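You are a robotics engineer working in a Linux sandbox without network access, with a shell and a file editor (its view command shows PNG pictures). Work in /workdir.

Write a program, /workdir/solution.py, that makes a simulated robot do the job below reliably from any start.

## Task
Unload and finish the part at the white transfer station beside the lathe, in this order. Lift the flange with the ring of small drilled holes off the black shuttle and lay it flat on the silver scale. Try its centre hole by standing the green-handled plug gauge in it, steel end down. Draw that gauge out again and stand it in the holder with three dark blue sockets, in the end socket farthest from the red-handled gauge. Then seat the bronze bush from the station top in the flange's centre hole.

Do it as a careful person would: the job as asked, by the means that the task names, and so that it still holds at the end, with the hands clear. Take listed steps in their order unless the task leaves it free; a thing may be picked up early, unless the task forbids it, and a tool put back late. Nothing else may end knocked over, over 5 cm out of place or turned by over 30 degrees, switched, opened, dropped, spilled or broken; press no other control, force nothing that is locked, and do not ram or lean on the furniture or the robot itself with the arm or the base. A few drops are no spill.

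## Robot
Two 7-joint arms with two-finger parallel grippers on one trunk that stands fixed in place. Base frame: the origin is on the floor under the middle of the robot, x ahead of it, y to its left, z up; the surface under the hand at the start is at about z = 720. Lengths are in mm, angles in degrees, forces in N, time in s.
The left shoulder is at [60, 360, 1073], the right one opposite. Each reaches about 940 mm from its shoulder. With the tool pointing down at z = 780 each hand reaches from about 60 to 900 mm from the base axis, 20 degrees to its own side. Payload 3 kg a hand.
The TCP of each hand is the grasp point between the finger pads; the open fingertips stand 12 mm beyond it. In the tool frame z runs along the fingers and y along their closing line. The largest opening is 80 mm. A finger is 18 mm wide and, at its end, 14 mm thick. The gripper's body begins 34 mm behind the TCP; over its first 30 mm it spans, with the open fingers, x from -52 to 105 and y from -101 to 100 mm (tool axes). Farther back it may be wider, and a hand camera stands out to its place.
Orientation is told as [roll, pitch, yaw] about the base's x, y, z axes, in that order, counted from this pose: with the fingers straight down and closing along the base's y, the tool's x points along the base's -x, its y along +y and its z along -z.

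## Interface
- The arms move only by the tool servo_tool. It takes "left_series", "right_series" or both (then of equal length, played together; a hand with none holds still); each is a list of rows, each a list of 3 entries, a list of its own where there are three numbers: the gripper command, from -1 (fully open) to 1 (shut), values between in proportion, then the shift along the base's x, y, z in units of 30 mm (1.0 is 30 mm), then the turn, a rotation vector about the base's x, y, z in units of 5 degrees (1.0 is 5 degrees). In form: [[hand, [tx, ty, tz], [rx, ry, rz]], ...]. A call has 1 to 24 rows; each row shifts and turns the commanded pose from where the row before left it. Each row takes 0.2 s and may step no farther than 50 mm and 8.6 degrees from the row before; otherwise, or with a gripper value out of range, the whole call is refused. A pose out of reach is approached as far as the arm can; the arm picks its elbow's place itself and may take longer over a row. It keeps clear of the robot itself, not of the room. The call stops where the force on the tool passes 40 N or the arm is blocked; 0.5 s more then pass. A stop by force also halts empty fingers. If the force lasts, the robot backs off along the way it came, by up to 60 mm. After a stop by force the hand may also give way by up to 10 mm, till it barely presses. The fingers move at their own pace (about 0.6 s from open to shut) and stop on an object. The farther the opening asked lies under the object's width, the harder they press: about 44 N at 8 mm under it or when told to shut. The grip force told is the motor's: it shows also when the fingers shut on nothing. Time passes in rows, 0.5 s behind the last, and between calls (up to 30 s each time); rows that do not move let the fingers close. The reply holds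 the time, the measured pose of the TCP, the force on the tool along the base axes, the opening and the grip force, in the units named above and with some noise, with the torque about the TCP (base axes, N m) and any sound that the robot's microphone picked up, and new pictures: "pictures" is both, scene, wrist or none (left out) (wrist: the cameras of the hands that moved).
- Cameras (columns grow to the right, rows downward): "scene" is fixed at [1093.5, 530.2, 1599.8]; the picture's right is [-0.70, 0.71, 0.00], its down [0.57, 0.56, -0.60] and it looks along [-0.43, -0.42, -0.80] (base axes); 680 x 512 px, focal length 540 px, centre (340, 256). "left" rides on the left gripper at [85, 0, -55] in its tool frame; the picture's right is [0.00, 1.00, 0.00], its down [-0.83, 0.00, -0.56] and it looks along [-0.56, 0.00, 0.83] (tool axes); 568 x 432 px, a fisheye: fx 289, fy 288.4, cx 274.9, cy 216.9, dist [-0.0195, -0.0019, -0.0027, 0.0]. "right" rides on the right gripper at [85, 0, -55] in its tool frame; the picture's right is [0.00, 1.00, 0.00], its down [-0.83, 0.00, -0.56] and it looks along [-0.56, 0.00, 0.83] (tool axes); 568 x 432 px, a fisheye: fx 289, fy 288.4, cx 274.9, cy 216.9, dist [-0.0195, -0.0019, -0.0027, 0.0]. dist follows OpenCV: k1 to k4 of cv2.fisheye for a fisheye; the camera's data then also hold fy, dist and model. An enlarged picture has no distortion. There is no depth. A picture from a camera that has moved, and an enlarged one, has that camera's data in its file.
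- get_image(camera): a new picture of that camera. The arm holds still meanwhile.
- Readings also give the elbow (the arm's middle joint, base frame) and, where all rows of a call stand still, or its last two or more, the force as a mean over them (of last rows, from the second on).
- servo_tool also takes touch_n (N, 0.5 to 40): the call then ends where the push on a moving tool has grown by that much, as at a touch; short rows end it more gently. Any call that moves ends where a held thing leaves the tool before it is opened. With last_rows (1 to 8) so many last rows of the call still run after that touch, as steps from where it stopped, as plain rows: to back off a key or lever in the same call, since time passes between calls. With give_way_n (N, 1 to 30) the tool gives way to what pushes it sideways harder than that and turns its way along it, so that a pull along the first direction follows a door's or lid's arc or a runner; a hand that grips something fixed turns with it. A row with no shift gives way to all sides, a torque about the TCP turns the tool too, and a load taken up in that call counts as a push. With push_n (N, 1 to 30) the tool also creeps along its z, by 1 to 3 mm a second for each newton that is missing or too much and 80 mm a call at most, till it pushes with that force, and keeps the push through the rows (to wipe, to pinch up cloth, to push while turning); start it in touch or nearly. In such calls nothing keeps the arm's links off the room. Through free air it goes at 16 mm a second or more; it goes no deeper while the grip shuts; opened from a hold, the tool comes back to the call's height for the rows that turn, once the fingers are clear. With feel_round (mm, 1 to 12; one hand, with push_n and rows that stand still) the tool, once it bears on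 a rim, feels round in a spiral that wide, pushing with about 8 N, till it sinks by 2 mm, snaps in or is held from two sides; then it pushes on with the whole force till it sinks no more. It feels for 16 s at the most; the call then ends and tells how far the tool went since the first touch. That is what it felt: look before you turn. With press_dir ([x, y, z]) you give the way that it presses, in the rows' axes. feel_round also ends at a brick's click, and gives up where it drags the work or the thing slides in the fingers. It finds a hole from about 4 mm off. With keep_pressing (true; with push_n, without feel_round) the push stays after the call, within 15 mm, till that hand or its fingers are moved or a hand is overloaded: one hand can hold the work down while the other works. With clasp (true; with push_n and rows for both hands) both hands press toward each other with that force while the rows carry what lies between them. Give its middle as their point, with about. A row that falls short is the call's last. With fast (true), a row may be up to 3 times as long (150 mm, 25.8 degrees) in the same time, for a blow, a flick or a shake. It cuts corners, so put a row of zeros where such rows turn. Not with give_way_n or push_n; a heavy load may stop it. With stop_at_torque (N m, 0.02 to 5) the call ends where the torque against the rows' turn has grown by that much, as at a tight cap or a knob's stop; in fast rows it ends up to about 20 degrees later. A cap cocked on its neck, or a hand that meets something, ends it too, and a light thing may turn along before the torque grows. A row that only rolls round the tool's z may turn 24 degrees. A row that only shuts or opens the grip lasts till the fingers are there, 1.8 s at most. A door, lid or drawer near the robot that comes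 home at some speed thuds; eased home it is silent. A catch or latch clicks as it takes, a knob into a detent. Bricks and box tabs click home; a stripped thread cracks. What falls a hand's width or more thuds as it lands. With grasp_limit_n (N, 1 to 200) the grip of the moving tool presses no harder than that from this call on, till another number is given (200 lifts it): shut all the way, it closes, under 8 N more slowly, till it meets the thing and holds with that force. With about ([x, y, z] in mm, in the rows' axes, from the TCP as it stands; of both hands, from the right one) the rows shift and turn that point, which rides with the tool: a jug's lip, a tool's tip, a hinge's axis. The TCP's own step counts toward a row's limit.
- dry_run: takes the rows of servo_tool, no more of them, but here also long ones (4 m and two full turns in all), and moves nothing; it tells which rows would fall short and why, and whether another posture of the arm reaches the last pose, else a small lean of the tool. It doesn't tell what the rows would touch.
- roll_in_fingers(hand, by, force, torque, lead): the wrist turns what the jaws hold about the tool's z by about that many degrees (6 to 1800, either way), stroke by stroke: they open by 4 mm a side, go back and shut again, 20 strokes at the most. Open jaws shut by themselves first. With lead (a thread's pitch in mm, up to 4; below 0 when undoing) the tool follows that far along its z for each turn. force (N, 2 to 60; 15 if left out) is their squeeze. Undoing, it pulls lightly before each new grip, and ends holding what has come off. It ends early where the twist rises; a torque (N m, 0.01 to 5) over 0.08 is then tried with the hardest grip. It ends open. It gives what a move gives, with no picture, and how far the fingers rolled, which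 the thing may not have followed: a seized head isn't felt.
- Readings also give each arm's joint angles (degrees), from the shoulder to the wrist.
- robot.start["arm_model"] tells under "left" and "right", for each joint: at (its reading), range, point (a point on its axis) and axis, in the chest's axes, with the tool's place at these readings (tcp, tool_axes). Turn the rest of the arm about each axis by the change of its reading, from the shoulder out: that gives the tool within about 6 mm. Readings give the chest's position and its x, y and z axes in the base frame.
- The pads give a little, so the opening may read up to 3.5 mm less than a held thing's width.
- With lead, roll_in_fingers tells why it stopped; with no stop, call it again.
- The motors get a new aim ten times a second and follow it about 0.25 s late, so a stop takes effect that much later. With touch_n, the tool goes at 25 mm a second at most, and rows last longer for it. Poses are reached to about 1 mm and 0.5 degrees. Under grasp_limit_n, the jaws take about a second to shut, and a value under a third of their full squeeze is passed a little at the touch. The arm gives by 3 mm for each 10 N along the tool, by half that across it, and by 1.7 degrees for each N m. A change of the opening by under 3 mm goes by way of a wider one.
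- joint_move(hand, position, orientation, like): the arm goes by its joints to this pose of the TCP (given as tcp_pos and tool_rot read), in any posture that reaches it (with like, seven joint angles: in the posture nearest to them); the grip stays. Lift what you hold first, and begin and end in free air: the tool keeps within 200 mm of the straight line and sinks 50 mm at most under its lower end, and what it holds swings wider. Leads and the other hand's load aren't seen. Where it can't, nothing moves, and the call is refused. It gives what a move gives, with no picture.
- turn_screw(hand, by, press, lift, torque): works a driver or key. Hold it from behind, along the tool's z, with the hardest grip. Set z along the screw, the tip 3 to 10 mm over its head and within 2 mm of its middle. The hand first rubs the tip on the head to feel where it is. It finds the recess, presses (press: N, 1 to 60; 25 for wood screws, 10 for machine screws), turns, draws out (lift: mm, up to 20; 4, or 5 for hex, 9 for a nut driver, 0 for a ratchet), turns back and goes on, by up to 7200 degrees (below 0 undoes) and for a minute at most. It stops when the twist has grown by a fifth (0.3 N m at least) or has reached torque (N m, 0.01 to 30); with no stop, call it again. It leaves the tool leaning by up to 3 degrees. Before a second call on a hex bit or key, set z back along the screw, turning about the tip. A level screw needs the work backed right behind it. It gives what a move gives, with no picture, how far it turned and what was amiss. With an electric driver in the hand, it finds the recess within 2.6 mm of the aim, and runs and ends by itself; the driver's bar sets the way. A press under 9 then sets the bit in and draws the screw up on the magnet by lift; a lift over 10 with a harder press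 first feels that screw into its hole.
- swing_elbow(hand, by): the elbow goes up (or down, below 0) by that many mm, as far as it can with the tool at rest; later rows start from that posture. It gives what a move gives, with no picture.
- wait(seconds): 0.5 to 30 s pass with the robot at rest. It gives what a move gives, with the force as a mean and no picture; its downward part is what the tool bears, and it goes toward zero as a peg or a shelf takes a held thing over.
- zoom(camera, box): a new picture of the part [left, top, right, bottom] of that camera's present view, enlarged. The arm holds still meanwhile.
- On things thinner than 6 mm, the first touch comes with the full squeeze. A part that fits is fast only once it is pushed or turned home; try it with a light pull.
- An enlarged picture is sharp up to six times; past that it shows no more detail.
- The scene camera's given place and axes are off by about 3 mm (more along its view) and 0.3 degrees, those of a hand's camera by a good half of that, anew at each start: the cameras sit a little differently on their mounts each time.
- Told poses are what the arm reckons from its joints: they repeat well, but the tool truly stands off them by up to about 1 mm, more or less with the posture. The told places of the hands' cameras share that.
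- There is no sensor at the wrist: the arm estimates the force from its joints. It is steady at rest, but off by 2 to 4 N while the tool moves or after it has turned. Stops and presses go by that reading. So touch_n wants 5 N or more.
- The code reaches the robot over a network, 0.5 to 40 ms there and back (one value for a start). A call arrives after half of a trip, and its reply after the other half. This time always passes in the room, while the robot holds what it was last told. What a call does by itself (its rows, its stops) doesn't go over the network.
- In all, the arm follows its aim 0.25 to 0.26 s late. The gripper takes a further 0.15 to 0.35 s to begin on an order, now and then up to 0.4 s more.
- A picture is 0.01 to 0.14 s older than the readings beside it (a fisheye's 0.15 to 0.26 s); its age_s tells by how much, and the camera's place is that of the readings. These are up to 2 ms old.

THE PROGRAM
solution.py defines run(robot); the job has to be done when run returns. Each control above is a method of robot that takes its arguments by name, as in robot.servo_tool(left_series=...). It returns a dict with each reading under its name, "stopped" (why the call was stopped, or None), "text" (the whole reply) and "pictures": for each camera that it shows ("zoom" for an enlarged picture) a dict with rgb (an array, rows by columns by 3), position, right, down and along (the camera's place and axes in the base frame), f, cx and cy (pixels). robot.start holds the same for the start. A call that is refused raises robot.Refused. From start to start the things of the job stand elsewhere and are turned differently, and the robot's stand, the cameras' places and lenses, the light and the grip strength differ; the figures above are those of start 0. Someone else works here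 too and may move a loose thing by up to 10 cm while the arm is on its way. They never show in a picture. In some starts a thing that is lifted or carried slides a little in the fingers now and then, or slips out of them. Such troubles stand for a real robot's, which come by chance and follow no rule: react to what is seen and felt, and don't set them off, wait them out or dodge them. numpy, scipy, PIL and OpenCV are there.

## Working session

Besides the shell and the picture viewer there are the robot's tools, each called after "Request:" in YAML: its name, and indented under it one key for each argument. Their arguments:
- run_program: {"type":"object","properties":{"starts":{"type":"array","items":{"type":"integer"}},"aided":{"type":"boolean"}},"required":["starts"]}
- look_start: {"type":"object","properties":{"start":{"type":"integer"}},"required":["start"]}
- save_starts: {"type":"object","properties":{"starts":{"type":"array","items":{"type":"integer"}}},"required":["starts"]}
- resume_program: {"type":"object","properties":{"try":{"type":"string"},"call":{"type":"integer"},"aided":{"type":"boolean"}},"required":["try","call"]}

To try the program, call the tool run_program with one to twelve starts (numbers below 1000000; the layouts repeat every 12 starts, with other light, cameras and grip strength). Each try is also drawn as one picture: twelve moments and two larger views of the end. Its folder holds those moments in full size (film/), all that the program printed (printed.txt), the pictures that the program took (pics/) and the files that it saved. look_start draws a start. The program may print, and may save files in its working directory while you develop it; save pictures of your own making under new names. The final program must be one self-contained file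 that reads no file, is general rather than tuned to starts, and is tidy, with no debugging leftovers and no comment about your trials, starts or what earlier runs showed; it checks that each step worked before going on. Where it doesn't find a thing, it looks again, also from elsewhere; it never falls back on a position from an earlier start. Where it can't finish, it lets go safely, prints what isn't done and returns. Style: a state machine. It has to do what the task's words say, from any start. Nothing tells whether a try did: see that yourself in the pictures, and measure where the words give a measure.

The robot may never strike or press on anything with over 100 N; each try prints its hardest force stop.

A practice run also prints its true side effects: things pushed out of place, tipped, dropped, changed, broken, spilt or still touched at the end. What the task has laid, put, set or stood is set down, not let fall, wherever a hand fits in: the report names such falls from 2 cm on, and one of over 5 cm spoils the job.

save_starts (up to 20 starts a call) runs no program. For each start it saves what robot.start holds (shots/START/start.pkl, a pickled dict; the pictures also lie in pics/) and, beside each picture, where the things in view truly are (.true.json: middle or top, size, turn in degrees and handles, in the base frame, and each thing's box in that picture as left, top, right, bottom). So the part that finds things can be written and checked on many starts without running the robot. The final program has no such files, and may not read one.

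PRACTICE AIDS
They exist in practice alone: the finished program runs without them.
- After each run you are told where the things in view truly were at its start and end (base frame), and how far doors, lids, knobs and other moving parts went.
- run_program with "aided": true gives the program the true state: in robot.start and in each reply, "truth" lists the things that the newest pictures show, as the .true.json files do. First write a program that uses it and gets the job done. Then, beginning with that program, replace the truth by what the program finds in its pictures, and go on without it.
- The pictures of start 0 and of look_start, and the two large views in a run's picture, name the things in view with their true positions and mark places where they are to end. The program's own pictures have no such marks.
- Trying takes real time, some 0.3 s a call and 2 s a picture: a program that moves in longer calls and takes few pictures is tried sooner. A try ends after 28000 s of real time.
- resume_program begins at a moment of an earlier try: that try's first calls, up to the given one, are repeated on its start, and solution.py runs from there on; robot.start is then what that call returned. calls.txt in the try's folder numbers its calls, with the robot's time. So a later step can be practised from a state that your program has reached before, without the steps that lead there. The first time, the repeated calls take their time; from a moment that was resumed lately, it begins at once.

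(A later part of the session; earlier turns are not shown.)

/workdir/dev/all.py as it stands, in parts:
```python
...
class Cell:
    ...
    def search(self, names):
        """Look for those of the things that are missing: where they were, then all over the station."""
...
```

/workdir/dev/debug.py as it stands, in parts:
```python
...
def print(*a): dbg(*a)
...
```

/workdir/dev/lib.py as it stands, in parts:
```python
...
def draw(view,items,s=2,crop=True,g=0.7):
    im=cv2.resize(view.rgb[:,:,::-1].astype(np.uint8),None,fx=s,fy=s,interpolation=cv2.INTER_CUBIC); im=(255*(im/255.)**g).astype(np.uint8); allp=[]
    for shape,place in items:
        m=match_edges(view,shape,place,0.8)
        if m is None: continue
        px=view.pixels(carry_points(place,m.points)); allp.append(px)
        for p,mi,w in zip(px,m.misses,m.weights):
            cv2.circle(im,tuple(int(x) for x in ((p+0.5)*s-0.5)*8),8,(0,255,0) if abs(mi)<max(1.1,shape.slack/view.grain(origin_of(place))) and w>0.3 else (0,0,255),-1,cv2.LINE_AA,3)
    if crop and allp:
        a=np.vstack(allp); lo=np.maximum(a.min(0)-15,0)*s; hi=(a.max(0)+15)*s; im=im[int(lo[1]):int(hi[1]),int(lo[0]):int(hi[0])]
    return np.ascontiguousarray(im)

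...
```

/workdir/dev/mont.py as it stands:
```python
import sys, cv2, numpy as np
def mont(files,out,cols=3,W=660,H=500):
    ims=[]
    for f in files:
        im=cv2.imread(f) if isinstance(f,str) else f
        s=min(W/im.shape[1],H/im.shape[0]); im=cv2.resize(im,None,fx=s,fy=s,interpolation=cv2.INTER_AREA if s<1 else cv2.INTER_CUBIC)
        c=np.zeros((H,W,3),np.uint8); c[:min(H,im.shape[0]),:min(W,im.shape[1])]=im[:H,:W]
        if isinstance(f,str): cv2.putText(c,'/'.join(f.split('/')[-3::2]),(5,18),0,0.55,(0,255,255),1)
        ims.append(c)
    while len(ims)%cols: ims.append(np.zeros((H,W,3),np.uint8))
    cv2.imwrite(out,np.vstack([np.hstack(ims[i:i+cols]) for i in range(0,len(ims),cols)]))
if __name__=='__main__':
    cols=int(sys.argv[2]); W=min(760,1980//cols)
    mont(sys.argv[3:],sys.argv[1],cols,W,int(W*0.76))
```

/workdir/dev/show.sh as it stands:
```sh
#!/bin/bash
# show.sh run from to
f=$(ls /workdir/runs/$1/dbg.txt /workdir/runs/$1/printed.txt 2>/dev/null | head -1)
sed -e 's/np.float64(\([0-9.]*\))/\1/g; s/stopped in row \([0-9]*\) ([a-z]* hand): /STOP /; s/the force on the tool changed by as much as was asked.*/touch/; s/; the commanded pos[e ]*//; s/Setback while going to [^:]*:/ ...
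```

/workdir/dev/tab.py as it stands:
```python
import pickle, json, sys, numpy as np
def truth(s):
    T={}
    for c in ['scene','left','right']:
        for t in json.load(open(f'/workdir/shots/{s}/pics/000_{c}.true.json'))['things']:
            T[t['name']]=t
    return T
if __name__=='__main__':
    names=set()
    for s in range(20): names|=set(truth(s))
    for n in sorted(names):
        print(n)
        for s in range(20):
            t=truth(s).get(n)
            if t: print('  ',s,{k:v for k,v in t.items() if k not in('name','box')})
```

View /workdir/runs/016_start30/film.png

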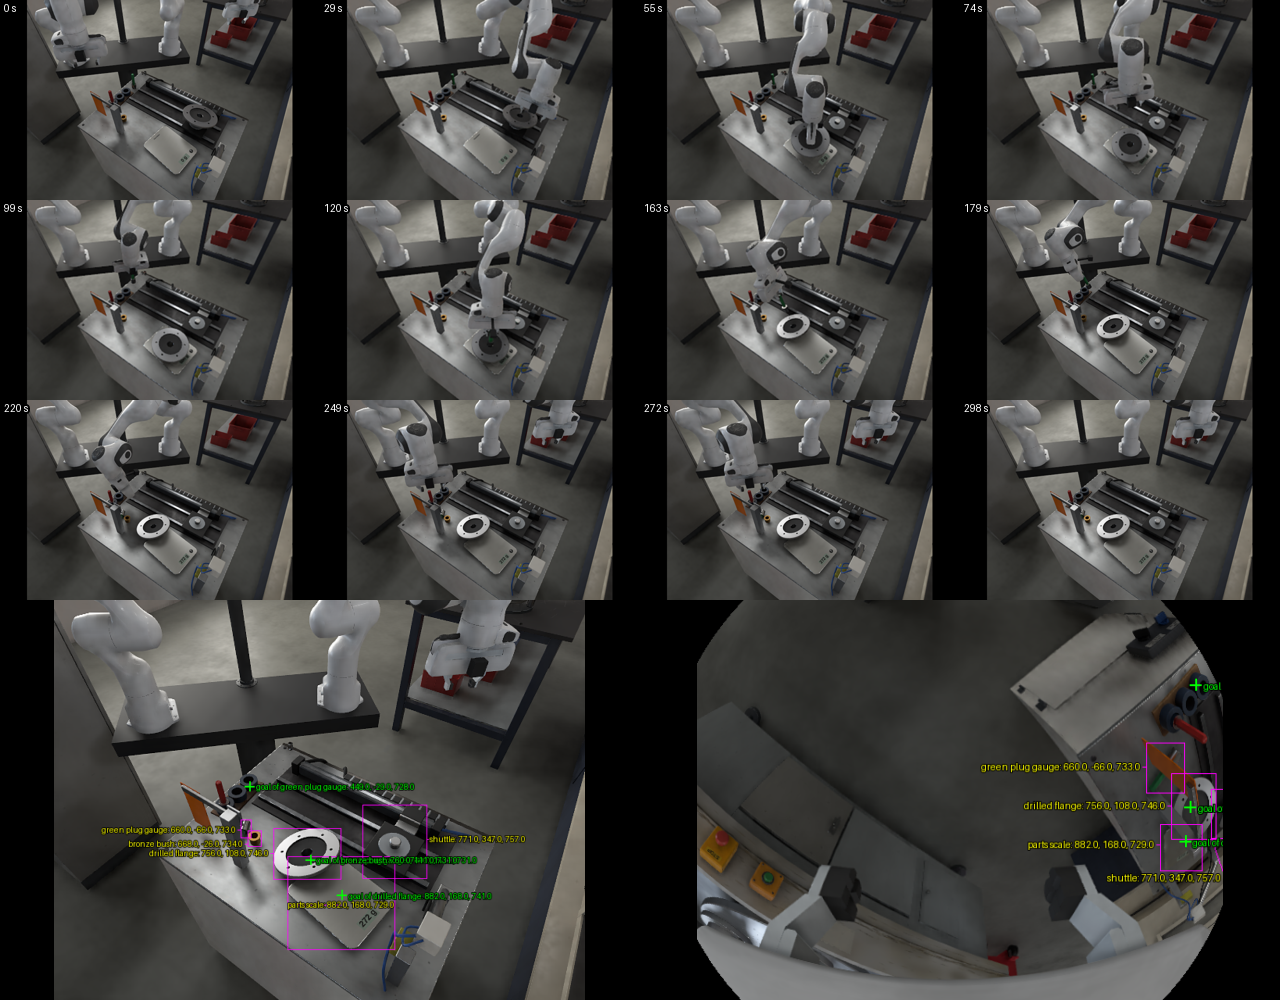

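```bash
cd /workdir/dev; for r in 24 25 31 32 34 28; do echo "#### $r"; bash show.sh 016_start$r | grep -B4 -E "SETBACK|40 N|force on" | cut -c1-170; done | head -150
```

```text
#### 24
 review took 7.4
 review #3: flange [980.8 309.3 799.5] tilt 18.6 err [173.8 -71.7 1.5] tt 15 g2.4
== #7 t=14 cpu=10 locate [flange -> scale] left at [696.8 132.8 975.3 0. -0.1 -45.1] w 79.9
 way cost inf of 0 (0.0s)
SETBACK no hand can take the flange there.
--
 TRUTH moved drilled flange [883.0, 150.0, 754.0] -> [882.0, 146.0, 754.0] tilt 0
== #195 t=329 cpu=54 lower [bush -> flange] left at [882.8 146.2 793. -0.8 25.3 -195.5] w 35.3
 #196 left touch_n=10.0 [882.6 146.4 789.9 -0.7 25.4 164.5] F [0.2 1.5 0.9] w 35.3 STOP touch
 #197 left touch_n=13.0 [883.7 146. 787.6 -0.5 25. 164.6] F [2.5 0.2 -2.5] w 35.3 STOP touch
SETBACK the bush does not go down.
--
 TRUTH moved drilled flange [883.0, 145.0, 754.0] -> [884.0, 142.0, 754.0] tilt 0
== #216 t=354 cpu=58 lower [bush -> flange] left at [885.2 142.2 796.1 -1.1 24.5 -196. ] w 35.3
 #217 left touch_n=10.0 [884.7 141.8 795.2 -0.5 24.8 164.1] F [0.4 1.2 0. ] w 35.3 STOP touch
 #218 left touch_n=13.0 [884.5 141.5 795. -0.5 24.3 164.5] F [-0.1 0.8 0.9] w 34.9 STOP touch
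SETBACK the bush does not go down.
#### 25
 inspect #10 flange [838.4 147.5 798.2] tilt 14.1 err [-1.6 -1.5 0.2] tt 15 [0.7, 0.7]
== #10 t=25 cpu=10 grip [flange -> scale] left at [788.3 140.6 847.2 -0.6 -15.9 -80.9] w 80.0
 #13 left touch_n=10.0 [787.7 145.1 820.4 -0.5 -14.3 -81.1] F [0.2 -0.6 -3.2] w 80.0 STOP touch
 #14 left touch_n=13.0 [787.5 145.2 820.7 -0.8 -14. -81.1] F [0.6 0. 1.7] w 80.0 STOP touch
SETBACK the fingers met something before they were round the flange.
--
 inspect #18 flange [838.8 147.1 797.8] tilt 14.4 err [-1.2 -1.9 -0.2] tt 15 [0.72, 0.72]
== #18 t=37 cpu=11 grip [flange -> scale] left at [786.3 140.5 847.5 -1.3 -14. -81.5] w 80.0
 #22 left touch_n=10.0 [788.3 144.6 820.8 -0.8 -14.2 -81.1] F [-0.8 -0.5 0.1] w 80.0 STOP touch
 #23 left touch_n=13.0 [787.9 144.3 820.9 -0.8 -14.6 -81.3] F [-0.8 -0.3 2.1] w 80.0 STOP touch
SETBACK the fingers met something before they were round the flange.
--
 inspect #27 flange [838.9 146.8 797.6] tilt 15.3 err [-1.1 -2.2 -0.4] tt 15 [0.75, 0.74]
== #27 t=50 cpu=12 grip [flange -> scale] left at [787. 140.8 846.6 -1.3 -14.1 -81.1] w 80.0
 #31 left touch_n=10.0 [788.2 144.8 820.3 -0.3 -15.2 -81.6] F [-0.1 0.1 2.1] w 80.0 STOP touch
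 #32 left touch_n=13.0 [788.6 145.1 820.1 -0.3 -15.5 -81.4] F [-0.2 -1.3 1.1] w 80.0 STOP touch
SETBACK the fingers met something before they were round the flange.
--
 inspect #36 flange [838.7 146.8 798. ] tilt 14.4 err [-1.3 -2.2 -0. ] tt 15 [0.74, 0.75]
== #36 t=62 cpu=14 grip [flange -> scale] left at [786.6 140.3 846.5 -1.3 -15. -81.6] w 80.0
 #40 left touch_n=10.0 [787.6 144.5 820.4 -0.5 -14.3 -81.5] F [0.1 0.2 1.7] w 80.0 STOP touch
 #41 left touch_n=13.0 [788. 144.5 820.2 -0.4 -14.6 -81.3] F [-0.2 0.4 0.8] w 80.0 STOP touch
SETBACK the fingers met something before they were round the flange.
--
 inspect #45 flange [838.6 146.4 797.9] tilt 14.3 err [-1.4 -1.6 -0.1] tt 15 [0.69, 0.68]
== #45 t=75 cpu=17 grip [flange -> scale] left at [786.5 141.4 846.6 -1.4 -14. -81.5] w 80.0
 #49 left touch_n=10.0 [787.7 145. 820.3 -0.4 -14.3 -81.8] F [-0.3 -0.6 2.5] w 80.0 STOP touch
 #50 left touch_n=13.0 [788. 144.5 820.3 -0.3 -14.2 -81.7] F [0.9 0.6 3.9] w 79.8 STOP touch
SETBACK the fingers met something before they were round the flange.
#### 31
 TRUTH moved drilled flange [881.0, 162.0, 754.0] -> [881.0, 159.0, 754.0] tilt 0
== #149 t=233 cpu=32 lower [bush -> flange] left at [881.3 158.6 794. 0.3 26.9 -180.4] w 35.3
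 #150 left touch_n=10.0 [882.2 158.1 791.4 0.3 27.1 179.7] F [-0.7 0.2 0.2] w 35.3 STOP touch
 #151 left touch_n=13.0 [881.8 158. 788.1 0.5 27.5 179.8] F [-0.8 -0.9 -0.4] w 35.3 STOP touch
SETBACK the bush does not go down.
#### 32
 inspect #10 flange [838.9 151.3 798.6] tilt 14.5 err [-1.1 2.3 0.6] tt 15 [0.76, 0.76]
== #10 t=24 cpu=12 grip [flange -> scale] left at [788.4 149.7 848.5 -1.4 -16.7 -88.4] w 80.1
 #13 left touch_n=10.0 [787.9 155. 819.1 -0.1 -14.5 -88.1] F [-1.5 0.3 2.5] w 79.8 STOP touch
 #14 left touch_n=13.0 [787.8 155.2 819.1 -0.1 -14.5 -88.1] F [1.3 0.3 1.8] w 80.1 STOP touch
SETBACK the fingers met something before they were round the flange.
#### 34
== #119 t=182 cpu=32 approach [bush -> flange] right at [600.7 -207.9 975.2 -0.2 0. -79.9] w 80.1
 TRUTH moved bronze bush [599.0, -205.0, 734.0] -> [643.0, -180.0, 734.0] tilt 0
 review #121: bush [642.7 -181.6 734. ] tilt 0.0 err [-0.3 -1.6 0. ] tt 0 g0.6
 inspect #122 bush [642.7 -181.7 734. ] tilt 0.0 err [-0.3 -1.7 0. ] tt 0 [0.96]
SETBACK the bush or something near it is not where it was seen.
#### 28
 inspect #123 bush [445.2 -407.5 734. ] tilt 0.0 err [1.2 -0.5 0. ] tt 0 [0.96]
== #123 t=186 cpu=31 grip [bush -> flange] right at [445.8 -406.1 795.9 -0.1 20.1 -29.3] w 56.0
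 #126 right touch_n=10.0 [445.9 -407.6 755. 0.6 20.2 -29. ] F [-0.4 0. -0.8] w 56.0 STOP touch
 #127 right touch_n=13.0 [445.8 -407.4 754.7 0.7 20.1 -29.2] F [-2.6 -1.2 11.2] w 55.7 
 #131 right [446. -407.7 748.3 -0.6 20.1 -29.8] F [-2.4 -1.2 4. ] w 35.1 STOP the force on the tool passed its limit at 40 N (the readings are from after the stop); the c
```

```bash
cd /workdir/dev; W=160 bash show.sh 016_start33 | head -90
```

```text
== #0 t=0 cpu=1 survey [flange -> scale] left at [492. 418.4 1007.2 0. 0. 0.1] w 80.1
 review #6: scale [808.4 103. 729. ] tilt 0.0 err [-1.6 2. 0. ] tt 0 g1.3
 review #6: holder [509.7 -67. 736.5] tilt 0.0 err [0.7 3. 0.5] tt 0 g1.3
 review #6: bush [602.7 -45.2 734. ] tilt 0.0 err [-0.3 1.8 0. ] tt 0 g1.3
 review #3: flange [770.5 338.8 799.8] tilt 13.4 err [-0.5 -7.2 1.8] tt 15 g2.2
 review #3: red gauge [553. -112.3 785.5] tilt 0.0 err [2. -0.3 0.5] tt 0 g1.5
 review #1: G [361.4 90.1 777.5] tilt 0.0 err [5.4 -10.9 0.5] tt 0 g2.4
== #6 t=10 cpu=7 locate [flange -> scale] left at [658.1 88.8 974.4 0.2 0. -44.4] w 80.1
 way left hold [51.5 20. 0. ] pick [799, 382, 804, 0, -13, -34] put [801, 154, 758, 0, 0, 9] scale 0 cost 3 of 2 (0.3s)
 review #8: flange [771.4 346.8 797.5] tilt 13.8 err [0.4 0.8 -0.5] tt 15 g0.9
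 way left hold [51.5 20. 0. ] pick [807, 384, 802, 1, -14, -45] put [801, 154, 758, 0, 0, 9] scale 0 cost 2 of 2 (0.5s)
== #8 t=20 cpu=10 approach [flange -> scale] left at [768.2 340.8 974.8 0. 0. -34.4] w 80.1
 inspect #10 flange [771.2 347.9 798.2] tilt 15.4 err [0.2 1.9 0.2] tt 15 [0.68, 0.67]
== #10 t=25 cpu=11 grip [flange -> scale] left at [807. 383.4 846.8 0.5 -13.6 -44.5] w 80.1
 #15 left touch_n=10.0 [807.1 385.4 802.7 0.7 -15.3 -44.7] F [-0.6 2. 0. ] w 80.1 
== #17 t=40 cpu=11 lift [flange -> scale] left at [807. 385.4 802.8 0.6 -15.3 -44.8] w 75.4
 hold #20 [-0.4 51.1 22.1 1.2 0.1 0. ] flange [773.2 347.7 844.3] tilt 15.3 err [1.2 1.7 -0.7] tt 15 [0.66, 0.77, 0.79]
== #20 t=44 cpu=12 carry [flange -> scale] left at [807.8 385.3 850.2 1.2 -15.2 -44.9] w 75.4
 way left hold [51.1 22.1 0.1] pick [807, 385, 853, 1, -15, -45] put [800, 153, 760, 1, 0, 9] scale 0 cost 2 of 1 (0.3s)
 review #22: G [355.6 103.2 777.5] tilt 0.0 err [-0.4 2.2 0.5] tt 0 g2.4
 hold #24 [-0.7 51.5 22.1 1.2 0.1 0. ] flange [786. 245.6 826.7] tilt 9.4 err [1. 1.6 -0.3] tt 9 [0.79, 0.78]
 way left hold [51.5 22.1 0.1] pick [804, 293, 836, 1, -9, -24] put [800, 154, 760, 1, 0, 9] scale 0 cost 1 of 1 (0.2s)
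== #25 t=54 cpu=15 check_scale [flange -> scale] left at [800.4 154.3 807.7 1.6 0.4 8.5] w 75.4
 scale ok [0.93]
== #27 t=54 cpu=15 align [flange -> scale] left at [800.4 154.3 807.7 1.6 0.4 8.5] w 75.4
 hold #29 [-0.8 51.8 22.1 1.2 0.1 0. ] flange [808.9 103.4 801.2] tilt 0.5 err [0.9 1.4 -0.8] tt 1 [0.81, 0.79]
 TRUTH moved parts scale [810.0, 101.0, 729.0] -> [772.0, 65.0, 729.0] tilt 0
== #32 t=59 cpu=15 lower [flange -> scale] left at [799.8 154.3 766. 1.2 0.2 8.5] w 75.4
 #33 left touch_n=10.0 [801.2 153.6 759.1 0.6 -0.2 8.5] F [-3.4 2.5 6.8] w 75.4 
== #33 t=61 cpu=15 release [flange -> scale] left at [801.2 153.6 759.1 0.6 -0.2 8.5] w 75.4
== #35 t=66 cpu=15 verify [flange -> scale] left at [799.8 153.6 800.2 0.7 0.1 8.5] w 80.1
 inspect #38 flange [807.7 101.8 754. ] tilt 0.0 err [-0.3 0.8 0. ] tt 0 [0.71, 0.68]
SETBACK not found: scale.
== #72 t=136 cpu=36 recover [flange -> scale] right at [548.1 -538.4 1083.7 0. 0. 0. ] w 80.1
== #74 t=143 cpu=36 locate [flange -> scale] right at [548.1 -538.3 1083.6 0. 0. -0. ] w 80.1
SETBACK not found: scale.
== #107 t=213 cpu=58 recover [flange -> scale] right at [548.2 -538.5 1083. 0. 0. 0. ] w 80.1
== #109 t=220 cpu=58 locate [flange -> scale] right at [548.2 -538.5 1083. 0. 0. 0. ] w 80.1
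 review #139: scale [405.7 89.9 729. ] tilt 0.0 err [-366.3 24.9 0. ] tt 0 g0.9
 way cost inf of 2 (9.8s)
SETBACK no hand can take the flange there.
== #142 t=289 cpu=88 recover [flange -> scale] right at [548.2 -539.1 1083.7 0. 0. -0. ] w 80.1
== #144 t=305 cpu=88 locate [flange -> scale] right at [548.3 -539. 1083.6 0. 0. -0. ] w 80.1
 review #145: flange [808.3 105.3 754. ] tilt 0.0 err [0.3 4.3 0. ] tt 0 g1.8
 review #154: flange [810.2 99.7 754. ] tilt 0.0 err [2.2 -1.3 0. ] tt 0 g1.6
 review #174: scale [406.3 89.4 729. ] tilt 0.0 err [-365.7 24.4 0. ] tt 0 g0.9
 way cost inf of 2 (13.9s)
SETBACK no hand can take the flange there.
== #179 t=378 cpu=123 recover [flange -> scale] right at [548.5 -539. 1083.9 0. 0. -0. ] w 80.1
== #181 t=396 cpu=123 locate [flange -> scale] right at [548.6 -539. 1083.9 0. 0. 0. ] w 80.1
 review #182: flange [808.3 105.3 754. ] tilt 0.0 err [0.3 4.3 0. ] tt 0 g1.8
 review #191: flange [809.8 100.4 754. ] tilt 0.0 err [1.8 -0.6 0. ] tt 0 g1.6
SETBACK not found: scale.
== #216 t=470 cpu=148 recover [flange -> scale] right at [548.4 -539.8 1083.8 0. 0. 0. ] w 80.1
== #218 t=478 cpu=148 locate [flange -> scale] right at [548.4 -539.7 1083.8 0. 0. 0. ] w 80.1
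SETBACK not found: scale.
== #253 t=551 cpu=172 recover [flange -> scale] right at [547.9 -540.4 1084.3 0. 0. 0. ] w 80.1
== #255 t=559 cpu=172 locate [flange -> scale] right at [547.9 -540.3 1084.3 0. 0. 0. ] w 80.1
SETBACK not found: scale.
== #290 t=632 cpu=195 recover [flange -> scale] right at [547.7 -540.7 1084. 0. 0. -0. ] w 80.1
== #292 t=639 cpu=195 locate [flange -> scale] right at [547.8 -540.6 1084. 0. 0. -0. ] w 80.1
SETBACK not found: scale.
== #327 t=713 cpu=220 recover [flange -> scale] right at [547.4 -540.5 1084.4 0. 0. -0. ] w 80.1
== #329 t=721 cpu=220 locate [flange -> scale] right at [547.5 -540.4 1084.3 0. 0. 0. ] w 80.1
 review #356: scale [781.1 50.2 729. ] tilt 0.0 err [9.1 -14.8 0. ] tt 0 g1.8
 way left hold [51.5 20. 0. ] pick [799, 154, 758, 0, 0, 8] put [761, 98, 758, 0, 0, 23] scale 0 cost 6 of 2 (0.4s)
 way left hold [51.5 20. 0. ] pick [799, 154, 758, 0, 0, 8] put [761, 98, 758, 0, 0, 23] scale 0 cost 1 of 2 (0.5s)
== #360 t=801 cpu=241 approach [flange -> scale] left at [735.4 94.5 975.9 -0.9 0.2 8.2] w 80.1
 inspect #362 flange [807.2 103.5 754. ] tilt 0.0 err [-0.8 2.5 0. ] tt 0 [0.67, 0.71]
== #362 t=806 cpu=242 grip [flange -> scale] left at [797.7 155.7 804.1 -0.8 0. 8.2] w 80.1
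 #366 left touch_n=10.0 [799.4 154.8 759.3 -0.3 -0.1 8.2] F [1. 1.3 0.4] w 80.1 
== #369 t=820 cpu=242 lift [flange -> scale] left at [800.1 154.6 757.6 0.2 0.2 8.7] w 75.1
 hold #372 [-0.7 51.9 22.4 0.4 0.7 0. ] flange [808.3 102.9 798.3] tilt 0.7 err [0.3 2.9 -2.7] tt 1 [0.36, 0.77]
== #372 t=824 cpu=242 carry [flange -> scale] left at [799.7 154.1 805. 0.8 0.1 8.7] w 75.1
 way left hold [51.9 22.4 0.7] pick [800, 154, 808, 0, 0, 8] put [760, 98, 760, 0, 1, 23] scale 0 cost 2 of 1 (0.3s)
 review #374: scale [773. 70.3 729. ] tilt 0.0 err [1. 5.3 0. ] tt 0 g1.8
 hold #376 [-0.8 52. 22.4 0.4 0.7 0. ] flange [804.3 93.8 798.4] tilt 0.7 err [1.3 2.8 -2.6] tt 1 [0.75, 0.75]
 way left hold [52. 22.4 0.7] pick [793, 145, 808, 0, 0, 11] put [764, 122, 760, 0, 1, 9] scale 0 cost 0 of 1 (0.2s)
== #377 t=831 cpu=244 check_scale [flange -> scale] left at [764.8 121.5 807. 1.1 0.7 8.8] w 75.1
 scale ok [0.82]
== #379 t=831 cpu=245 align [flange -> scale] left at [764.8 121.5 807. 1.1 0.7 8.8] w 75.1
 hold #381 [-1.2 51.9 22.4 0.4 0.7 0. ] flange [773.9 70.5 800. ] tilt 0.7 err [0.9 2.5 -2. ] tt 1 [0.8, 0.79]
== #383 t=835 cpu=245 lower [flange -> scale] left at [764.5 120.9 766.6 0.7 0.9 8.4] w 75.1
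 #384 left touch_n=10.0 [764.9 120.6 757.7 0. 0.4 8.3] F [-0.8 -1.1 3.9] w 75.1 
== #384 t=837 cpu=245 release [flange -> scale] left at [764.9 120.6 757.7 0. 0.4 8.3] w 75.1
== #386 t=841 cpu=245 verify [flange -> scale] left at [764.3 120.6 799.3 0.2 0.7 8.7] w 80.1
 review #389: scale [771.2 66.7 729. ] tilt 0.0 err [-0.8 1.7 0. ] tt 0 g1.1
 inspect #389 flange [771.8 68.6 754. ] tilt 0.0 err [-1.2 1.6 0. ] tt 0 [0.71, 0.72]
Done: lay the flange on the scale.
== #389 t=846 cpu=247 locate [G -> flange] left at [773.3 69.8 977.5 -0.4 0.1 8.6] w 80.1
```

```bash
cd /workdir/dev; python3 off.py 016_start30 | tr ' ' '\n' | awk '$1+0>88 && $1+0<153' | tr '\n' ' '; python3 off.py 016_start30 91 93 98 103 147 152
```

```text
91l 93lz 94lz 97s 98l 100lz 101lz 103l 105lz 106lz 107lz 109s 111s 112l 114lz 116l 118lz 124l 126l 127lz 136l 138lz 142s 147r 150s 152r 
```

View /workdir/dev/a.png

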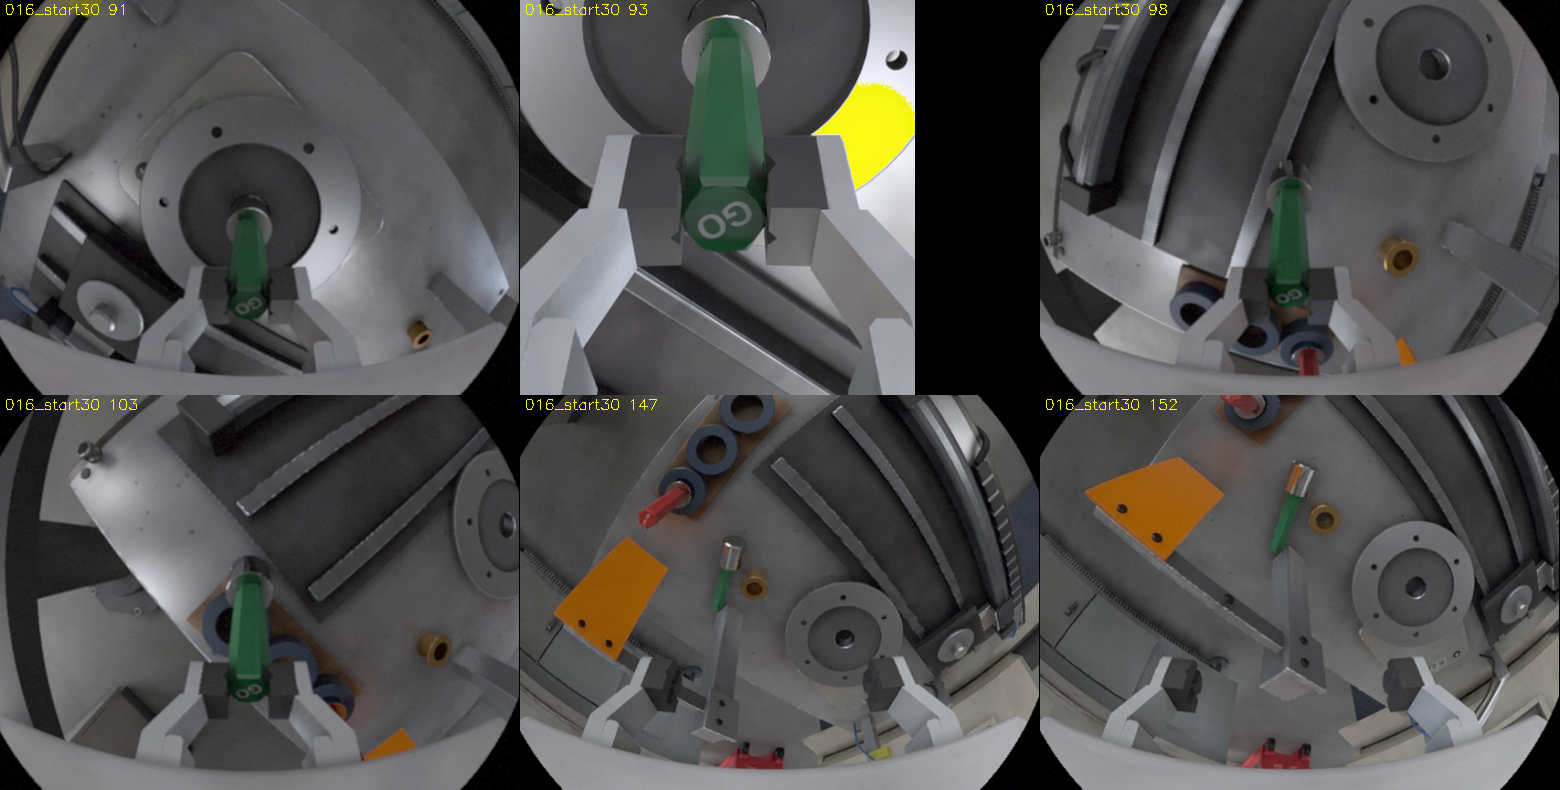

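```bash
cd /workdir/dev; grep -h "hold #" ../runs/01[56]*/dbg.txt | python3 -c "
import sys,re
for l in sys.stdin:
    m=re.search(r'err \[(.*?)\]',l)
    if m:
        e=[float(x) for x in m.group(1).split()]
        sc=eval(l[l.rindex('['):].replace('np.float64',''))
        if max(map(abs,e))>3.5 or max(sc)<0.65: print(re.sub(' +',' ',l.strip())[:170])
"; python3 - <<'E'
import pickle
st,L=pickle.load(open('/workdir/runs/016_start30/log.pkl','rb'))
for e in L:
    if e[0]=='call' and e[1] in (90,139): print(e[1],e[4]['text'][:700],'\n')
E
```

```text
hold #285 [ 1.5 -0.1 25.3 32.9 86.6 33.1] bush [760.5 11.1 788.1] tilt 102.3 err [-2.5 3.1 2.1] true tilt 83 [0.38, 0.59, 0.53]
hold #291 [ 1.2 -0.5 25.3 32.9 86.6 33.1] bush [740.2 10.4 787.8] tilt 100.2 err [-2.8 3.4 2.8] true tilt 85 [0.58, 0.57, 0.61]
hold #296 [ 1.1 -0.5 25.3 32.9 86.6 33.1] bush [599.7 -0.7 785.9] tilt 85.0 err [-2.3 2.3 2.9] true tilt 101 [0.51, 0.52, 0.47]
hold #212 [ 0. 0. 31. 0. -12. 0.] bush [436.9 -7.5 784.5] tilt 0.8 err [-0.1 -0.5 0.5] true tilt 0 [0.26, 0.26, 0.39]
hold #94 [ 6.3 -1.2 87.8 0.4 25.5 0.2] green gauge [882.5 169.6 849. ] tilt 5.6 err [ 5.5 -1.4 27. ] true tilt 0 [0.35, 0.48, 0.47]
hold #101 [ 6.3 -1.2 87.8 0.4 25.5 0.2] green gauge [583.4 37.3 839.3] tilt 1.3 err [ -4.6 -11.7 27.3] true tilt 17 [0.32, 0.39, 0.51]
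hold #26 [ -2.2 -54.8 20. 0. 0. 0. ] flange [821.6 103.8 837.9] tilt 11.5 err [ 3.6 -1.2 -1.1] true tilt 11 [0.68, 0.7, 0.77]
90 clock: 155.2
left_tcp_pos: [879.4, 171.0, 879.9]
left_tool_rot: [-0.1, 20.0, 173.3]
left_contact_force: [0.6, -0.2, -2.6]
left_moment: [0.03, -0.12, -0.15]
left_width: 15.4
left_gripper_force: 28.7
left_joint angles: [-7.2, 66.0, 37.1, 58.0, -46.3, 47.8, -154.8]
left_elbow: [379.0, 350.0, 1142.2]
right_tcp_pos: [548.8, -537.9, 1082.4]
right_tool_rot: [0.0, 0.0, 0.0]
right_contact_force: [2.4, 0.6, -1.3]
right_moment: [0.07, 0.13, 0.26]
right_width: 79.9
right_gripper_force: 0.1
right_joint angles: [-3.7, -5.4, -15.9, 122.9, -1.7, 62.3, -18.7]
right_elbow: [107.9, -386.0, 1395.1]
left joints allow a turn about the tool's z of: [50.0, -300.0]
chest position: [0.0, 0.1, 1073.0]
chest axes: [[1. 

139 clock: 217.6
left_tcp_pos: [566.8, -6.1, 862.5]
left_tool_rot: [0.0, 19.9, -68.2]
left_contact_force: [1.9, -0.6, -1.3]
left_moment: [0.23, 0.33, -0.14]
left_width: 0.0
left_gripper_force: 0.0
left_joint angles: [19.1, 40.2, 23.6, 92.6, -25.8, 70.4, -15.1]
left_elbow: [297.0, 243.0, 1265.1]
right_tcp_pos: [548.8, -537.9, 1082.4]
right_tool_rot: [0.0, 0.0, 0.0]
right_contact_force: [0.3, -1.0, 0.4]
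right_moment: [0.22, -0.04, 0.3]
right_width: 79.9
right_gripper_force: 0.0
right_joint angles: [-3.7, -5.4, -15.9, 122.9, -1.6, 62.3, -18.7]
right_elbow: [107.9, -386.0, 1395.1]
left joints allow a turn about the tool's z of: [210.0, -180.0]
chest position: [-0.1, 0.1, 1073.0]
chest axes: [[1.0, 0 
```

```bash
cd /workdir/dev; sed -i 's/im=cv2.resize(view.rgb\[:,:,::-1\].astype(np.uint8)/im=cv2.resize(view.rgb[:,:,::-1].clip(0,255).astype(np.uint8)/' lib.py; python3 - <<'E'
import pickle,glob
for r in sorted(glob.glob('/workdir/runs/01[56]*')):
    st,L=pickle.load(open(r+'/log.pkl','rb'))
    out=[]
    for e in L:
        if e[0]=='call' and e[2]=='servo_tool':
            h='left' if 'left_series' in e[3] else 'right'
            if e[3][h+'_series'][0][0]>0.99: out.append('%d:%.0f/%.0f'%(e[1],e[4][h+'_width'],e[4][h+'_gripper_force']))
    print(r[-7:],' '.join(out[::(1 if '30' in r[-2:] else 6)])[:900])
st,L=pickle.load(open('/workdir/runs/016_start30/log.pkl','rb'))
for e in L:
    if e[0]=='call' and e[1] in (139,): print(e[1],e[4]['text'][700:],e[4]['stopped'],len(e[3]['left_series']))
E
```

```text
start11 16:76/24 42:75/24 51:75/23 76:75/24 102:15/24 113:15/24 123:15/24 143:15/24 158:15/23 183:35/24 205:35/24 228:30/24 281:29/24 297:29/24 337:30/24 348:0/19 374:29/24 395:35/24 421:35/24 433:35/24 442:35/24
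_start2 21:75/30 33:75/30 54:75/30 66:75/29 92:18/30 103:18/30 111:18/30 135:17/30 148:17/30 173:35/30 185:35/30
_start5 17:75/24 29:75/24 50:16/24
start24 21:75/37 33:75/37 57:17/37 68:17/37 77:17/37 102:17/37 115:17/37 142:35/37 153:35/37 178:35/37 189:35/37 197:35/37 208:35/36 216:35/37 225:35/36 235:35/36
start25 60:75/26 72:75/26 97:77/26 108:77/26 131:18/26 144:18/26 150:18/26 173:18/26 186:18/26 210:35/26 224:35/26 232:35/26
start27 15:75/36 27:75/36 51:16/36 63:16/36 71:16/36 92:16/36 104:16/36 133:35/36 144:35/36 169:35/36 180:35/36
start28 16:75/37 28:75/37 50:18/37 63:18/37 87:18/37 99:17/38 110:17/37 136:35/37 147:35/37 155:35/37
start30 18:75/29 19:75/29 21:75/29 22:75/29 25:75/29 26:75/29 30:75/29 31:75/29 32:75/29 33:75/29 51:17/30 52:17/29 54:17/29 56:17/29 57:17/30 60:17/29 62:16/28 64:16/30 66:16/29 67:16/29 68:16/29 70:16/29 72:16/29 73:16/29 74:16/28 75:16/29 89:16/29 90:15/29 92:15/29 95:15/29 96:15/29 99:15/29 102:15/29 104:15/30 108:15/29 110:15/28 113:15/29 115:15/29 117:15/29 119:15/29 120:15/29 121:15/29 134:17/29 135:17/29 137:17/29 139:0/0
start31 19:76/20 31:76/20 53:16/20 65:16/20 73:16/20 93:16/20 108:16/20 130:35/20 141:35/20 150:35/20 160:35/20 169:35/20
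start32 27:75/32 39:75/32 64:17/32 76:17/32 84:17/32 106:17/32 119:17/32 145:35/32 156:35/32
start33 17:75/30 29:75/30 370:75/30 382:75/30 407:16/30 418:16/30 426:16/30 437:16/30 445:16/30 468:16/30 496:35/30 508:35/30 517:35/30
start34 19:76/35 31:76/35 55:17/35 66:17/35 74:17/35 96:18/35 109:18/35 142:35/35 152:35/35
139 .0, 0.0], [0.0, 1.0, 0.0], [0.0, 0.0, 1.0]] None 2
```

```bash
cd /workdir/dev; pip list 2>/dev/null | head -30; python3 - <<'E'
import pickle,glob,re,collections
st,L=pickle.load(open('/workdir/runs/016_start30/log.pkl','rb'))
for e in L:
    if e[0]=='call' and e[1] in (37,39,40,41,42): print(e[1],e[4]['left_tcp_pos'],e[4]['left_joint angles'],len(e[3]['left_series']),e[4]['text'][e[4]['text'].index('chest axes'):][60:],e[4]['stopped'])
print(st['arm_model']['left']['range'])
C=collections.Counter()
for r in sorted(glob.glob('/workdir/runs/01[56]*')):
    st,L=pickle.load(open(r+'/log.pkl','rb'))
    for e in L:
        if e[0]=='call':
            for l in e[4]['text'].split('\n'):
                if not re.match('(left|right)_|clock|chest',l): C[re.sub(r'-?[0-9.]+','N',l)[:200]]+=1
for k,v in C.most_common(): print(v,k)
E
```

```text
37 [803.2, 167.5, 968.5] [6.0, 49.3, 14.6, 60.1, -11.7, 72.3, 19.8] 20 0]] None
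39 [402.3, 36.0, 967.7] [15.8, -4.7, 27.6, 140.1, 3.1, 44.8, 45.0] 24 0]] None
40 [402.4, 36.0, 967.7] [15.8, -4.7, 27.6, 140.1, 3.1, 44.8, 45.0] 4 0]] None
41 [402.4, 36.0, 967.7] [15.8, -4.7, 27.6, 140.1, 3.1, 44.8, 45.0] 2 0]] None
42 [404.0, 35.5, 857.6] [10.4, 17.4, 28.8, 132.3, 7.3, 47.2, 37.9] 10 0]] None
[[-164.0, 164.0], [-99.0, 99.0], [-164.0, 164.0], [6.0, 174.0], [-164.0, 164.0], [-33.0, 179.0], [-209.0, 119.0]]
938 left joints allow a turn about the tool's z of: [N, N]
858 right joints allow a turn about the tool's z of: [N, N]
715 taken
331 N times; it has an f, cx and cy of its own
48 stopped in row N (left hand): the force on the tool changed by as much as was asked; the commanded pose now lies on the row's line, as far along as the tool got
31 stopped in row N (right hand): the force on the tool changed by as much as was asked; the commanded pose now lies on the row's line, as far along as the tool got
26 stops so far: N, the hardest at N N
6 stopped in row N (right hand): the held thing left the tool; the commanded pose is now the measured one
2 heard: thud
1 stopped in row N (left hand): the held thing left the tool; the commanded pose is now the measured one
1 stopped in row N (right hand): the force on the tool passed its limit at N N (the readings are from after the stop); the commanded pose is now the measured one
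```

```bash
cd /workdir/dev; W=170 bash show.sh 016_start24 170 245 | grep -v "^== .*\(carry\|align\|recover\)\|way "; W=170 bash show.sh 016_start31 126 172 | grep -v "^== .*\(carry\|align\|recover\)\|way "
```

```text
 #170 left touch_n=10.0 [715. 63.6 751.4 -0.1 28. 60.1] F [0.1 0.1 -0.1] w 56.2 
== #172 t=295 cpu=50 lift [bush -> flange] left at [714.9 63.6 751.6 0.1 28.2 60.3] w 35.3
 hold #176 [0.3 -0.8 31. -0. 28. -0. ] bush [714.2 63.8 783.6] tilt 0.2 err [0.2 1.8 0.6] tt 0 [1.0, 0.99]
 hold #182 [-0.4 0.8 31. -0. 28. -0. ] bush [742.1 116.4 847.1] tilt 3.7 err [0.1 -0.6 0.1] tt 4 [1.0, 0.98]
 hold #187 [-1.3 -0.4 31. -0. 28. 0. ] bush [880.8 150.9 803.1] tilt 2.6 err [-1.2 0.9 0.1] tt 3 [0.96, 0.96]
 inspect #187 flange [881.3 151.5 753.7] tilt 2.3 err [-1.7 1.5 -0.3] tt 0 [0.91]
 hold #192 [-0.7 -0.4 31. -0. 28. 0. ] bush [881.6 151.4 783.3] tilt 2.6 err [-1.4 1.4 0.3] tt 3 [0.96, 0.97]
 inspect #192 flange [881.3 150.8 753.9] tilt 2.0 err [-1.7 0.8 -0.1] tt 0 [0.74, 0.74]
== #193 t=322 cpu=54 enter [bush -> flange] left at [883.1 151.3 800.3 -0.4 25.4 -195.3] w 35.3
 TRUTH moved drilled flange [883.0, 150.0, 754.0] -> [882.0, 146.0, 754.0] tilt 0
== #195 t=329 cpu=54 lower [bush -> flange] left at [882.8 146.2 793. -0.8 25.3 -195.5] w 35.3
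 #196 left touch_n=10.0 [882.6 146.4 789.9 -0.7 25.4 164.5] F [0.2 1.5 0.9] w 35.3 STOP touch
 #197 left touch_n=13.0 [883.7 146. 787.6 -0.5 25. 164.6] F [2.5 0.2 -2.5] w 35.3 STOP touch
SETBACK the bush does not go down.
 hold #203 [-1.9 -0.4 31.7 0. 26. 0. ] bush [881.1 148.3 801.8] tilt 0.7 err [-1.9 1.3 -0.2] tt 1 [0.68, 0.99]
 hold #207 [-1.5 -0.2 31.7 0. 26. 0. ] bush [880.7 151.2 804. ] tilt 1.8 err [-1.3 1.2 0. ] tt 2 [0.98, 0.98]
 inspect #207 flange [881.5 146.9 754.1] tilt 2.1 err [-1.5 1.9 0.1] tt 0 [0.75, 0.75]
 hold #212 [-1.6 -0.2 31.7 0. 26. 0. ] bush [881.3 146.3 784.1] tilt 1.8 err [-1.7 1.3 0.1] tt 2 [0.96, 0.97]
 inspect #212 flange [882. 146.7 754.5] tilt 1.1 err [-1. 1.7 0.5] tt 0 [0.8, 0.8]
== #213 t=346 cpu=58 enter [bush -> flange] left at [884.4 145.8 802.4 -0.7 24.3 -195.3] w 35.3
 TRUTH moved drilled flange [883.0, 145.0, 754.0] -> [884.0, 142.0, 754.0] tilt 0
== #216 t=354 cpu=58 lower [bush -> flange] left at [885.2 142.2 796.1 -1.1 24.5 -196. ] w 35.3
 #217 left touch_n=10.0 [884.7 141.8 795.2 -0.5 24.8 164.1] F [0.4 1.2 0. ] w 35.3 STOP touch
 #218 left touch_n=13.0 [884.5 141.5 795. -0.5 24.3 164.5] F [-0.1 0.8 0.9] w 34.9 STOP touch
SETBACK the bush does not go down.
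 hold #224 [-1.9 -0.5 30.9 -1.6 23.7 -0.7] bush [881.9 146.5 804. ] tilt 1.4 err [-1.1 1.5 0. ] tt 1 [0.75, 0.97]
 hold #228 [-2.3 -0.5 30.9 -1.6 23.7 -0.7] bush [881.5 147.4 803.9] tilt 1.5 err [-1.5 1.4 -0.1] tt 2 [0.99, 0.99]
 inspect #228 flange [881.8 143.1 754.2] tilt 2.3 err [-2.2 1.1 0.2] tt 0 [0.9]
 hold #232 [-2.1 -0.2 30.9 -1.6 23.7 -0.7] bush [881.7 143.3 784.5] tilt 1.6 err [-2.3 1.3 -0.5] tt 2 [0.98, 0.96]
 inspect #232 flange [882.1 143.2 754. ] tilt 1.2 err [-1.9 1.2 0. ] tt 0 [0.81, 0.8]
== #233 t=368 cpu=60 enter [bush -> flange] left at [884. 142.5 801.4 -2.8 22.6 -196.5] w 34.9
 TRUTH moved drilled flange [884.0, 142.0, 754.0] -> [884.0, 145.0, 754.0] tilt 0
== #236 t=375 cpu=60 lower [bush -> flange] left at [884.8 145.5 791.9 -2.4 22.8 -196. ] w 34.9
 #237 left touch_n=10.0 [885.9 145.7 780.1 -2.2 22.9 164. ] F [-1.4 -1.4 1.8] w 34.9 STOP touch
== #237 t=378 cpu=60 release [bush -> flange] left at [885.9 145.7 780.1 -2.2 22.9 -196. ] w 34.9
 TRUTH moved drilled flange [885.0, 145.0, 754.0] -> [884.0, 141.0, 754.0] tilt 0
== #238 t=379 cpu=60 press_home [bush -> flange] left at [886. 145.8 780.4 -2.1 22.9 -195.9] w 55.8
 #242 left touch_n=14 [879. 146.9 782.6 -2. 23.1 164. ] F [-1. -0.5 0.2] w 12.6 STOP touch
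== #244 t=391 cpu=60 verify [bush -> flange] left at [879. 147.3 817. -2. 23.1 -196. ] w 79.9
== #127 t=200 cpu=29 lift [bush -> flange] left at [393.2 19.2 751.4 0.1 27.8 -144.8] w 35.3
 hold #131 [-0.3 1.7 32.5 -0. 27.2 -0. ] bush [392.2 20.8 782.1] tilt 0.7 err [-2.8 -0.2 -1.9] tt 0 [0.81, 0.98]
 hold #137 [-0.4 1.7 32.5 -0. 27.2 -0. ] bush [739.7 121.6 862.3] tilt 0.7 err [-2.3 0.6 -1.7] tt 0 [0.96, 0.98]
 hold #142 [-1. 1.1 32.5 -0. 27.2 -0. ] bush [878.9 161.7 802.4] tilt 0.3 err [-2.1 0.7 -1.6] tt 1 [0.95, 0.96]
 inspect #142 flange [879.7 163.1 754. ] tilt 0.0 err [-1.3 1.1 0. ] tt 0 [0.73, 0.77]
 hold #146 [-1.2 1.3 32.5 -0. 27.2 -0. ] bush [880.1 163.4 783.7] tilt 0.3 err [-1.9 1.4 -1.3] tt 1 [0.94, 0.96]
 inspect #146 flange [879.9 163. 754. ] tilt 0.0 err [-1.1 1. 0. ] tt 0 [0.78, 0.76]
== #147 t=226 cpu=32 enter [bush -> flange] left at [881.3 162.2 802.2 0.2 27. -180.4] w 35.3
 TRUTH moved drilled flange [881.0, 162.0, 754.0] -> [881.0, 159.0, 754.0] tilt 0
== #149 t=233 cpu=32 lower [bush -> flange] left at [881.3 158.6 794. 0.3 26.9 -180.4] w 35.3
 #150 left touch_n=10.0 [882.2 158.1 791.4 0.3 27.1 179.7] F [-0.7 0.2 0.2] w 35.3 STOP touch
 #151 left touch_n=13.0 [881.8 158. 788.1 0.5 27.5 179.8] F [-0.8 -0.9 -0.4] w 35.3 STOP touch
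SETBACK the bush does not go down.
 hold #157 [-1. 1.3 29.3 1.9 29.9 0.9] bush [878.9 160.7 829.7] tilt 3.2 err [-2.1 0.7 -0.3] tt 4 [0.49, 0.97]
 hold #161 [-0.5 1.5 29.3 1.9 29.9 0.9] bush [879.7 163.9 802.7] tilt 0.5 err [-1.3 0.9 -0.3] tt 1 [0.92, 0.93]
 inspect #161 flange [879. 160.4 754. ] tilt 0.0 err [-1. 1.4 0. ] tt 0 [0.72, 0.73]
 hold #166 [-0.8 1.3 29.3 1.9 29.9 0.9] bush [878.4 160.4 784.2] tilt 0.2 err [-1.6 0.4 -0.8] tt 0 [0.95, 0.95]
 inspect #166 flange [878.8 160.2 754. ] tilt 0.0 err [-1.2 1.2 0. ] tt 0 [0.74, 0.73]
== #167 t=254 cpu=37 enter [bush -> flange] left at [879.4 159.2 799.5 1.8 30. -169.4] w 35.3
 TRUTH moved drilled flange [880.0, 159.0, 754.0] -> [881.0, 156.0, 754.0] tilt 0
== #169 t=261 cpu=37 lower [bush -> flange] left at [879.6 156. 790.2 2. 29.6 -169.3] w 35.3
 #170 left touch_n=10.0 [879.3 155.9 779.5 1.5 29.7 -169.6] F [0.8 0.3 1.6] w 35.3 STOP touch
== #170 t=263 cpu=37 release [bush -> flange] left at [879.3 155.9 779.5 1.5 29.7 -169.6] w 35.3
== #171 t=265 cpu=37 press_home [bush -> flange] left at [879.2 155.7 780. 1.9 30.1 -169.4] w 55.8
```

```bash
cd /workdir/dev; cat sim.py; cat tab.py; python3 -c "import mujoco" ; cat x3.py | head -40
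```

```text
"""kinematic rehearsal of the planner on true layouts (no pictures)"""
from lib import *
import lib
np.set_printoptions(precision=0)
class R:
    Refused=KeyError
    def __init__(s,st): s.start=st
def mkjob(s):
    j=Job(R(start(s))); j.bench.station=sframe(s); T=truth2(s)
    if s==10:
        T['gauge holder']=dict(name='',centre=[328,-8,736.5],yaw=-90,tilt=0,size=[0,0,33]); T['red plug gauge']=dict(name='',centre=[328,-66,785.5],yaw=0,tilt=0,size=[0,0,115])
    for n in MODELS: j.bench.note(n,tframe(T[NAMES[n]]))
    return j
def play(self,poses,**k):
    self.aim=self.pose=poses[-1]; self.tool=frame_of(self.pose); lib.ROWS+=len(poses)
Arm.play=play; Cell.glance=lambda *a:None; Cell.check_grip=lambda s:None; lib.ROWS=0
r0=Planner.route
VERB=True
def route(self,a,b):
    t=time.time(); r=r0(self,a,b)
    if VERB and (not r or time.time()-t>2): print('        route',self.build.name,r and ' '.join(str(np.rint(c).astype(int).tolist()) for c in r),'room %.0f'%min(self.room(self.line(a,b)).min() for a,b in zip(r,r[1:])) if r else '','(%.1fs)'%(time.time()-t))
    return r
Planner.route=route
I=lambda p:np.rint(p).astype(int).tolist()
def rehearse(j):
    middle = carry_points(j.bench.station, np.array([[-260.0, -100.0, 0.0]]))[0]
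    j.engage(j.nearer_arm(middle)); j.look_over(middle, bearing(j.bench.station[:3, 0]) - 90 * j.arm.side)
    again=0
    for _ in range(12):
        if not j.steps: return
        th=j.step.thing; t=time.time(); j.choose_way(); p=j.way; t=time.time()-t; a=j.arm
        rest=frame_of(p.put)@np.linalg.inv(p.hold); off=apart(origin_of(rest),origin_of(j.bench.places[SCALE]))
        if VERB: print('  ',th[:6],a.name,'hold',I(pose_of(p.hold)[[1,4]]),'pick',I(p.pick),'put',I(p.put),p.side,'slack',I(a.posture(np.array([p.pick,p.put])).slack),'cost %.0f'%(p.cost),'SPOT' if p.support is None else '','off %.0f'%off if th==FLANGE else '','%.1fs'%t)
        a.width=a.opening=HANDLING[th].opening
        if apart(a.pose,p.pick)>60: j.look_over(origin_of(j.bench.places[th]),p.pick[5])
        j.travel(a,raised(p.pick,HOVER)); j.held,j.hold=th,p.hold; j.bench.forget(th,p.pick[:3]); a.opening=0; a.width=HANDLING[th].widths[1]-4
        a.play([raised(p.pick,HOVER+5)]); j.travel(a,raised(p.put,HOVER+5)); j.held=None; j.bench.note(th,rest if slant(axis_of(rest))>30 else frame(origin_of(rest))); a.width=a.opening=HANDLING[th].opening
        if p.support is None: continue
        if th==FLANGE and not again:
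            again=1
            if j.can_centre(): continue
        j.steps.pop(0)
    raise Setback('loop')
if __name__=='__main__':
    for s in map(int,sys.argv[1:]):
        print('layout',s); lib.ROWS=0
        try: rehearse(mkjob(s))
        except Setback as e: print('   SETBACK',e)
import pickle, json, sys, numpy as np
def truth(s):
    T={}
    for c in ['scene','left','right']:
        for t in json.load(open(f'/workdir/shots/{s}/pics/000_{c}.true.json'))['things']:
            T[t['name']]=t
    return T
if __name__=='__main__':
    names=set()
    for s in range(20): names|=set(truth(s))
    for n in sorted(names):
        print(n)
        for s in range(20):
            t=truth(s).get(n)
            if t: print('  ',s,{k:v for k,v in t.items() if k not in('name','box')})
def run(robot):
    st=pickle.loads(zlib.decompress(base64.b64decode(ST)))
    spy=Spy(robot,st); arm=Arm(spy,'right'); arm.read(robot.wait(seconds=0.5)); arm.aim=arm.pose; arm.opening=40
    def T(tag):
        spy.get_image(camera='right'); t=spy.T['green plug gauge']; builtins.print(tag,t['centre'],t['tilt'],t['yaw'],t['foot_top_z'],'tcp',arm.pose,'w',arm.width,spy.last.get('right_gripper_force'))
    g=np.array([504.4,-437.4,733.5,0,0,-10.])
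    arm.slide(raised(g,60),pace=15); arm.settle(raised(g,10)); arm.slide(g,pace=2); T('down')
    arm.set_fingers(0.0); T('shut')
    builtins.print(arm.slide(raised(g,40),pace=5)); T('lift 40 full')
    r=robot.wait(seconds=2); builtins.print(r['right_mean force'],r['right_moment'],r['right_gripper_force']); T('waited')
    for L in (12,8,5):
        builtins.print(arm.play([arm.aim]*6,grasp_limit_n=L),spy.last['right_gripper_force']); T('limit %s'%L)
    for h in (70,100,115):
        builtins.print(arm.slide(raised(g,h),pace=5)); T('lift %s'%h)
    for L in (4,3,2,1.5,1):
        builtins.print(arm.play([arm.aim]*8,grasp_limit_n=L),spy.last['right_gripper_force']); T('limit %s'%L)
    arm.play([arm.aim]*5,grasp_limit_n=200); T('firm')
```

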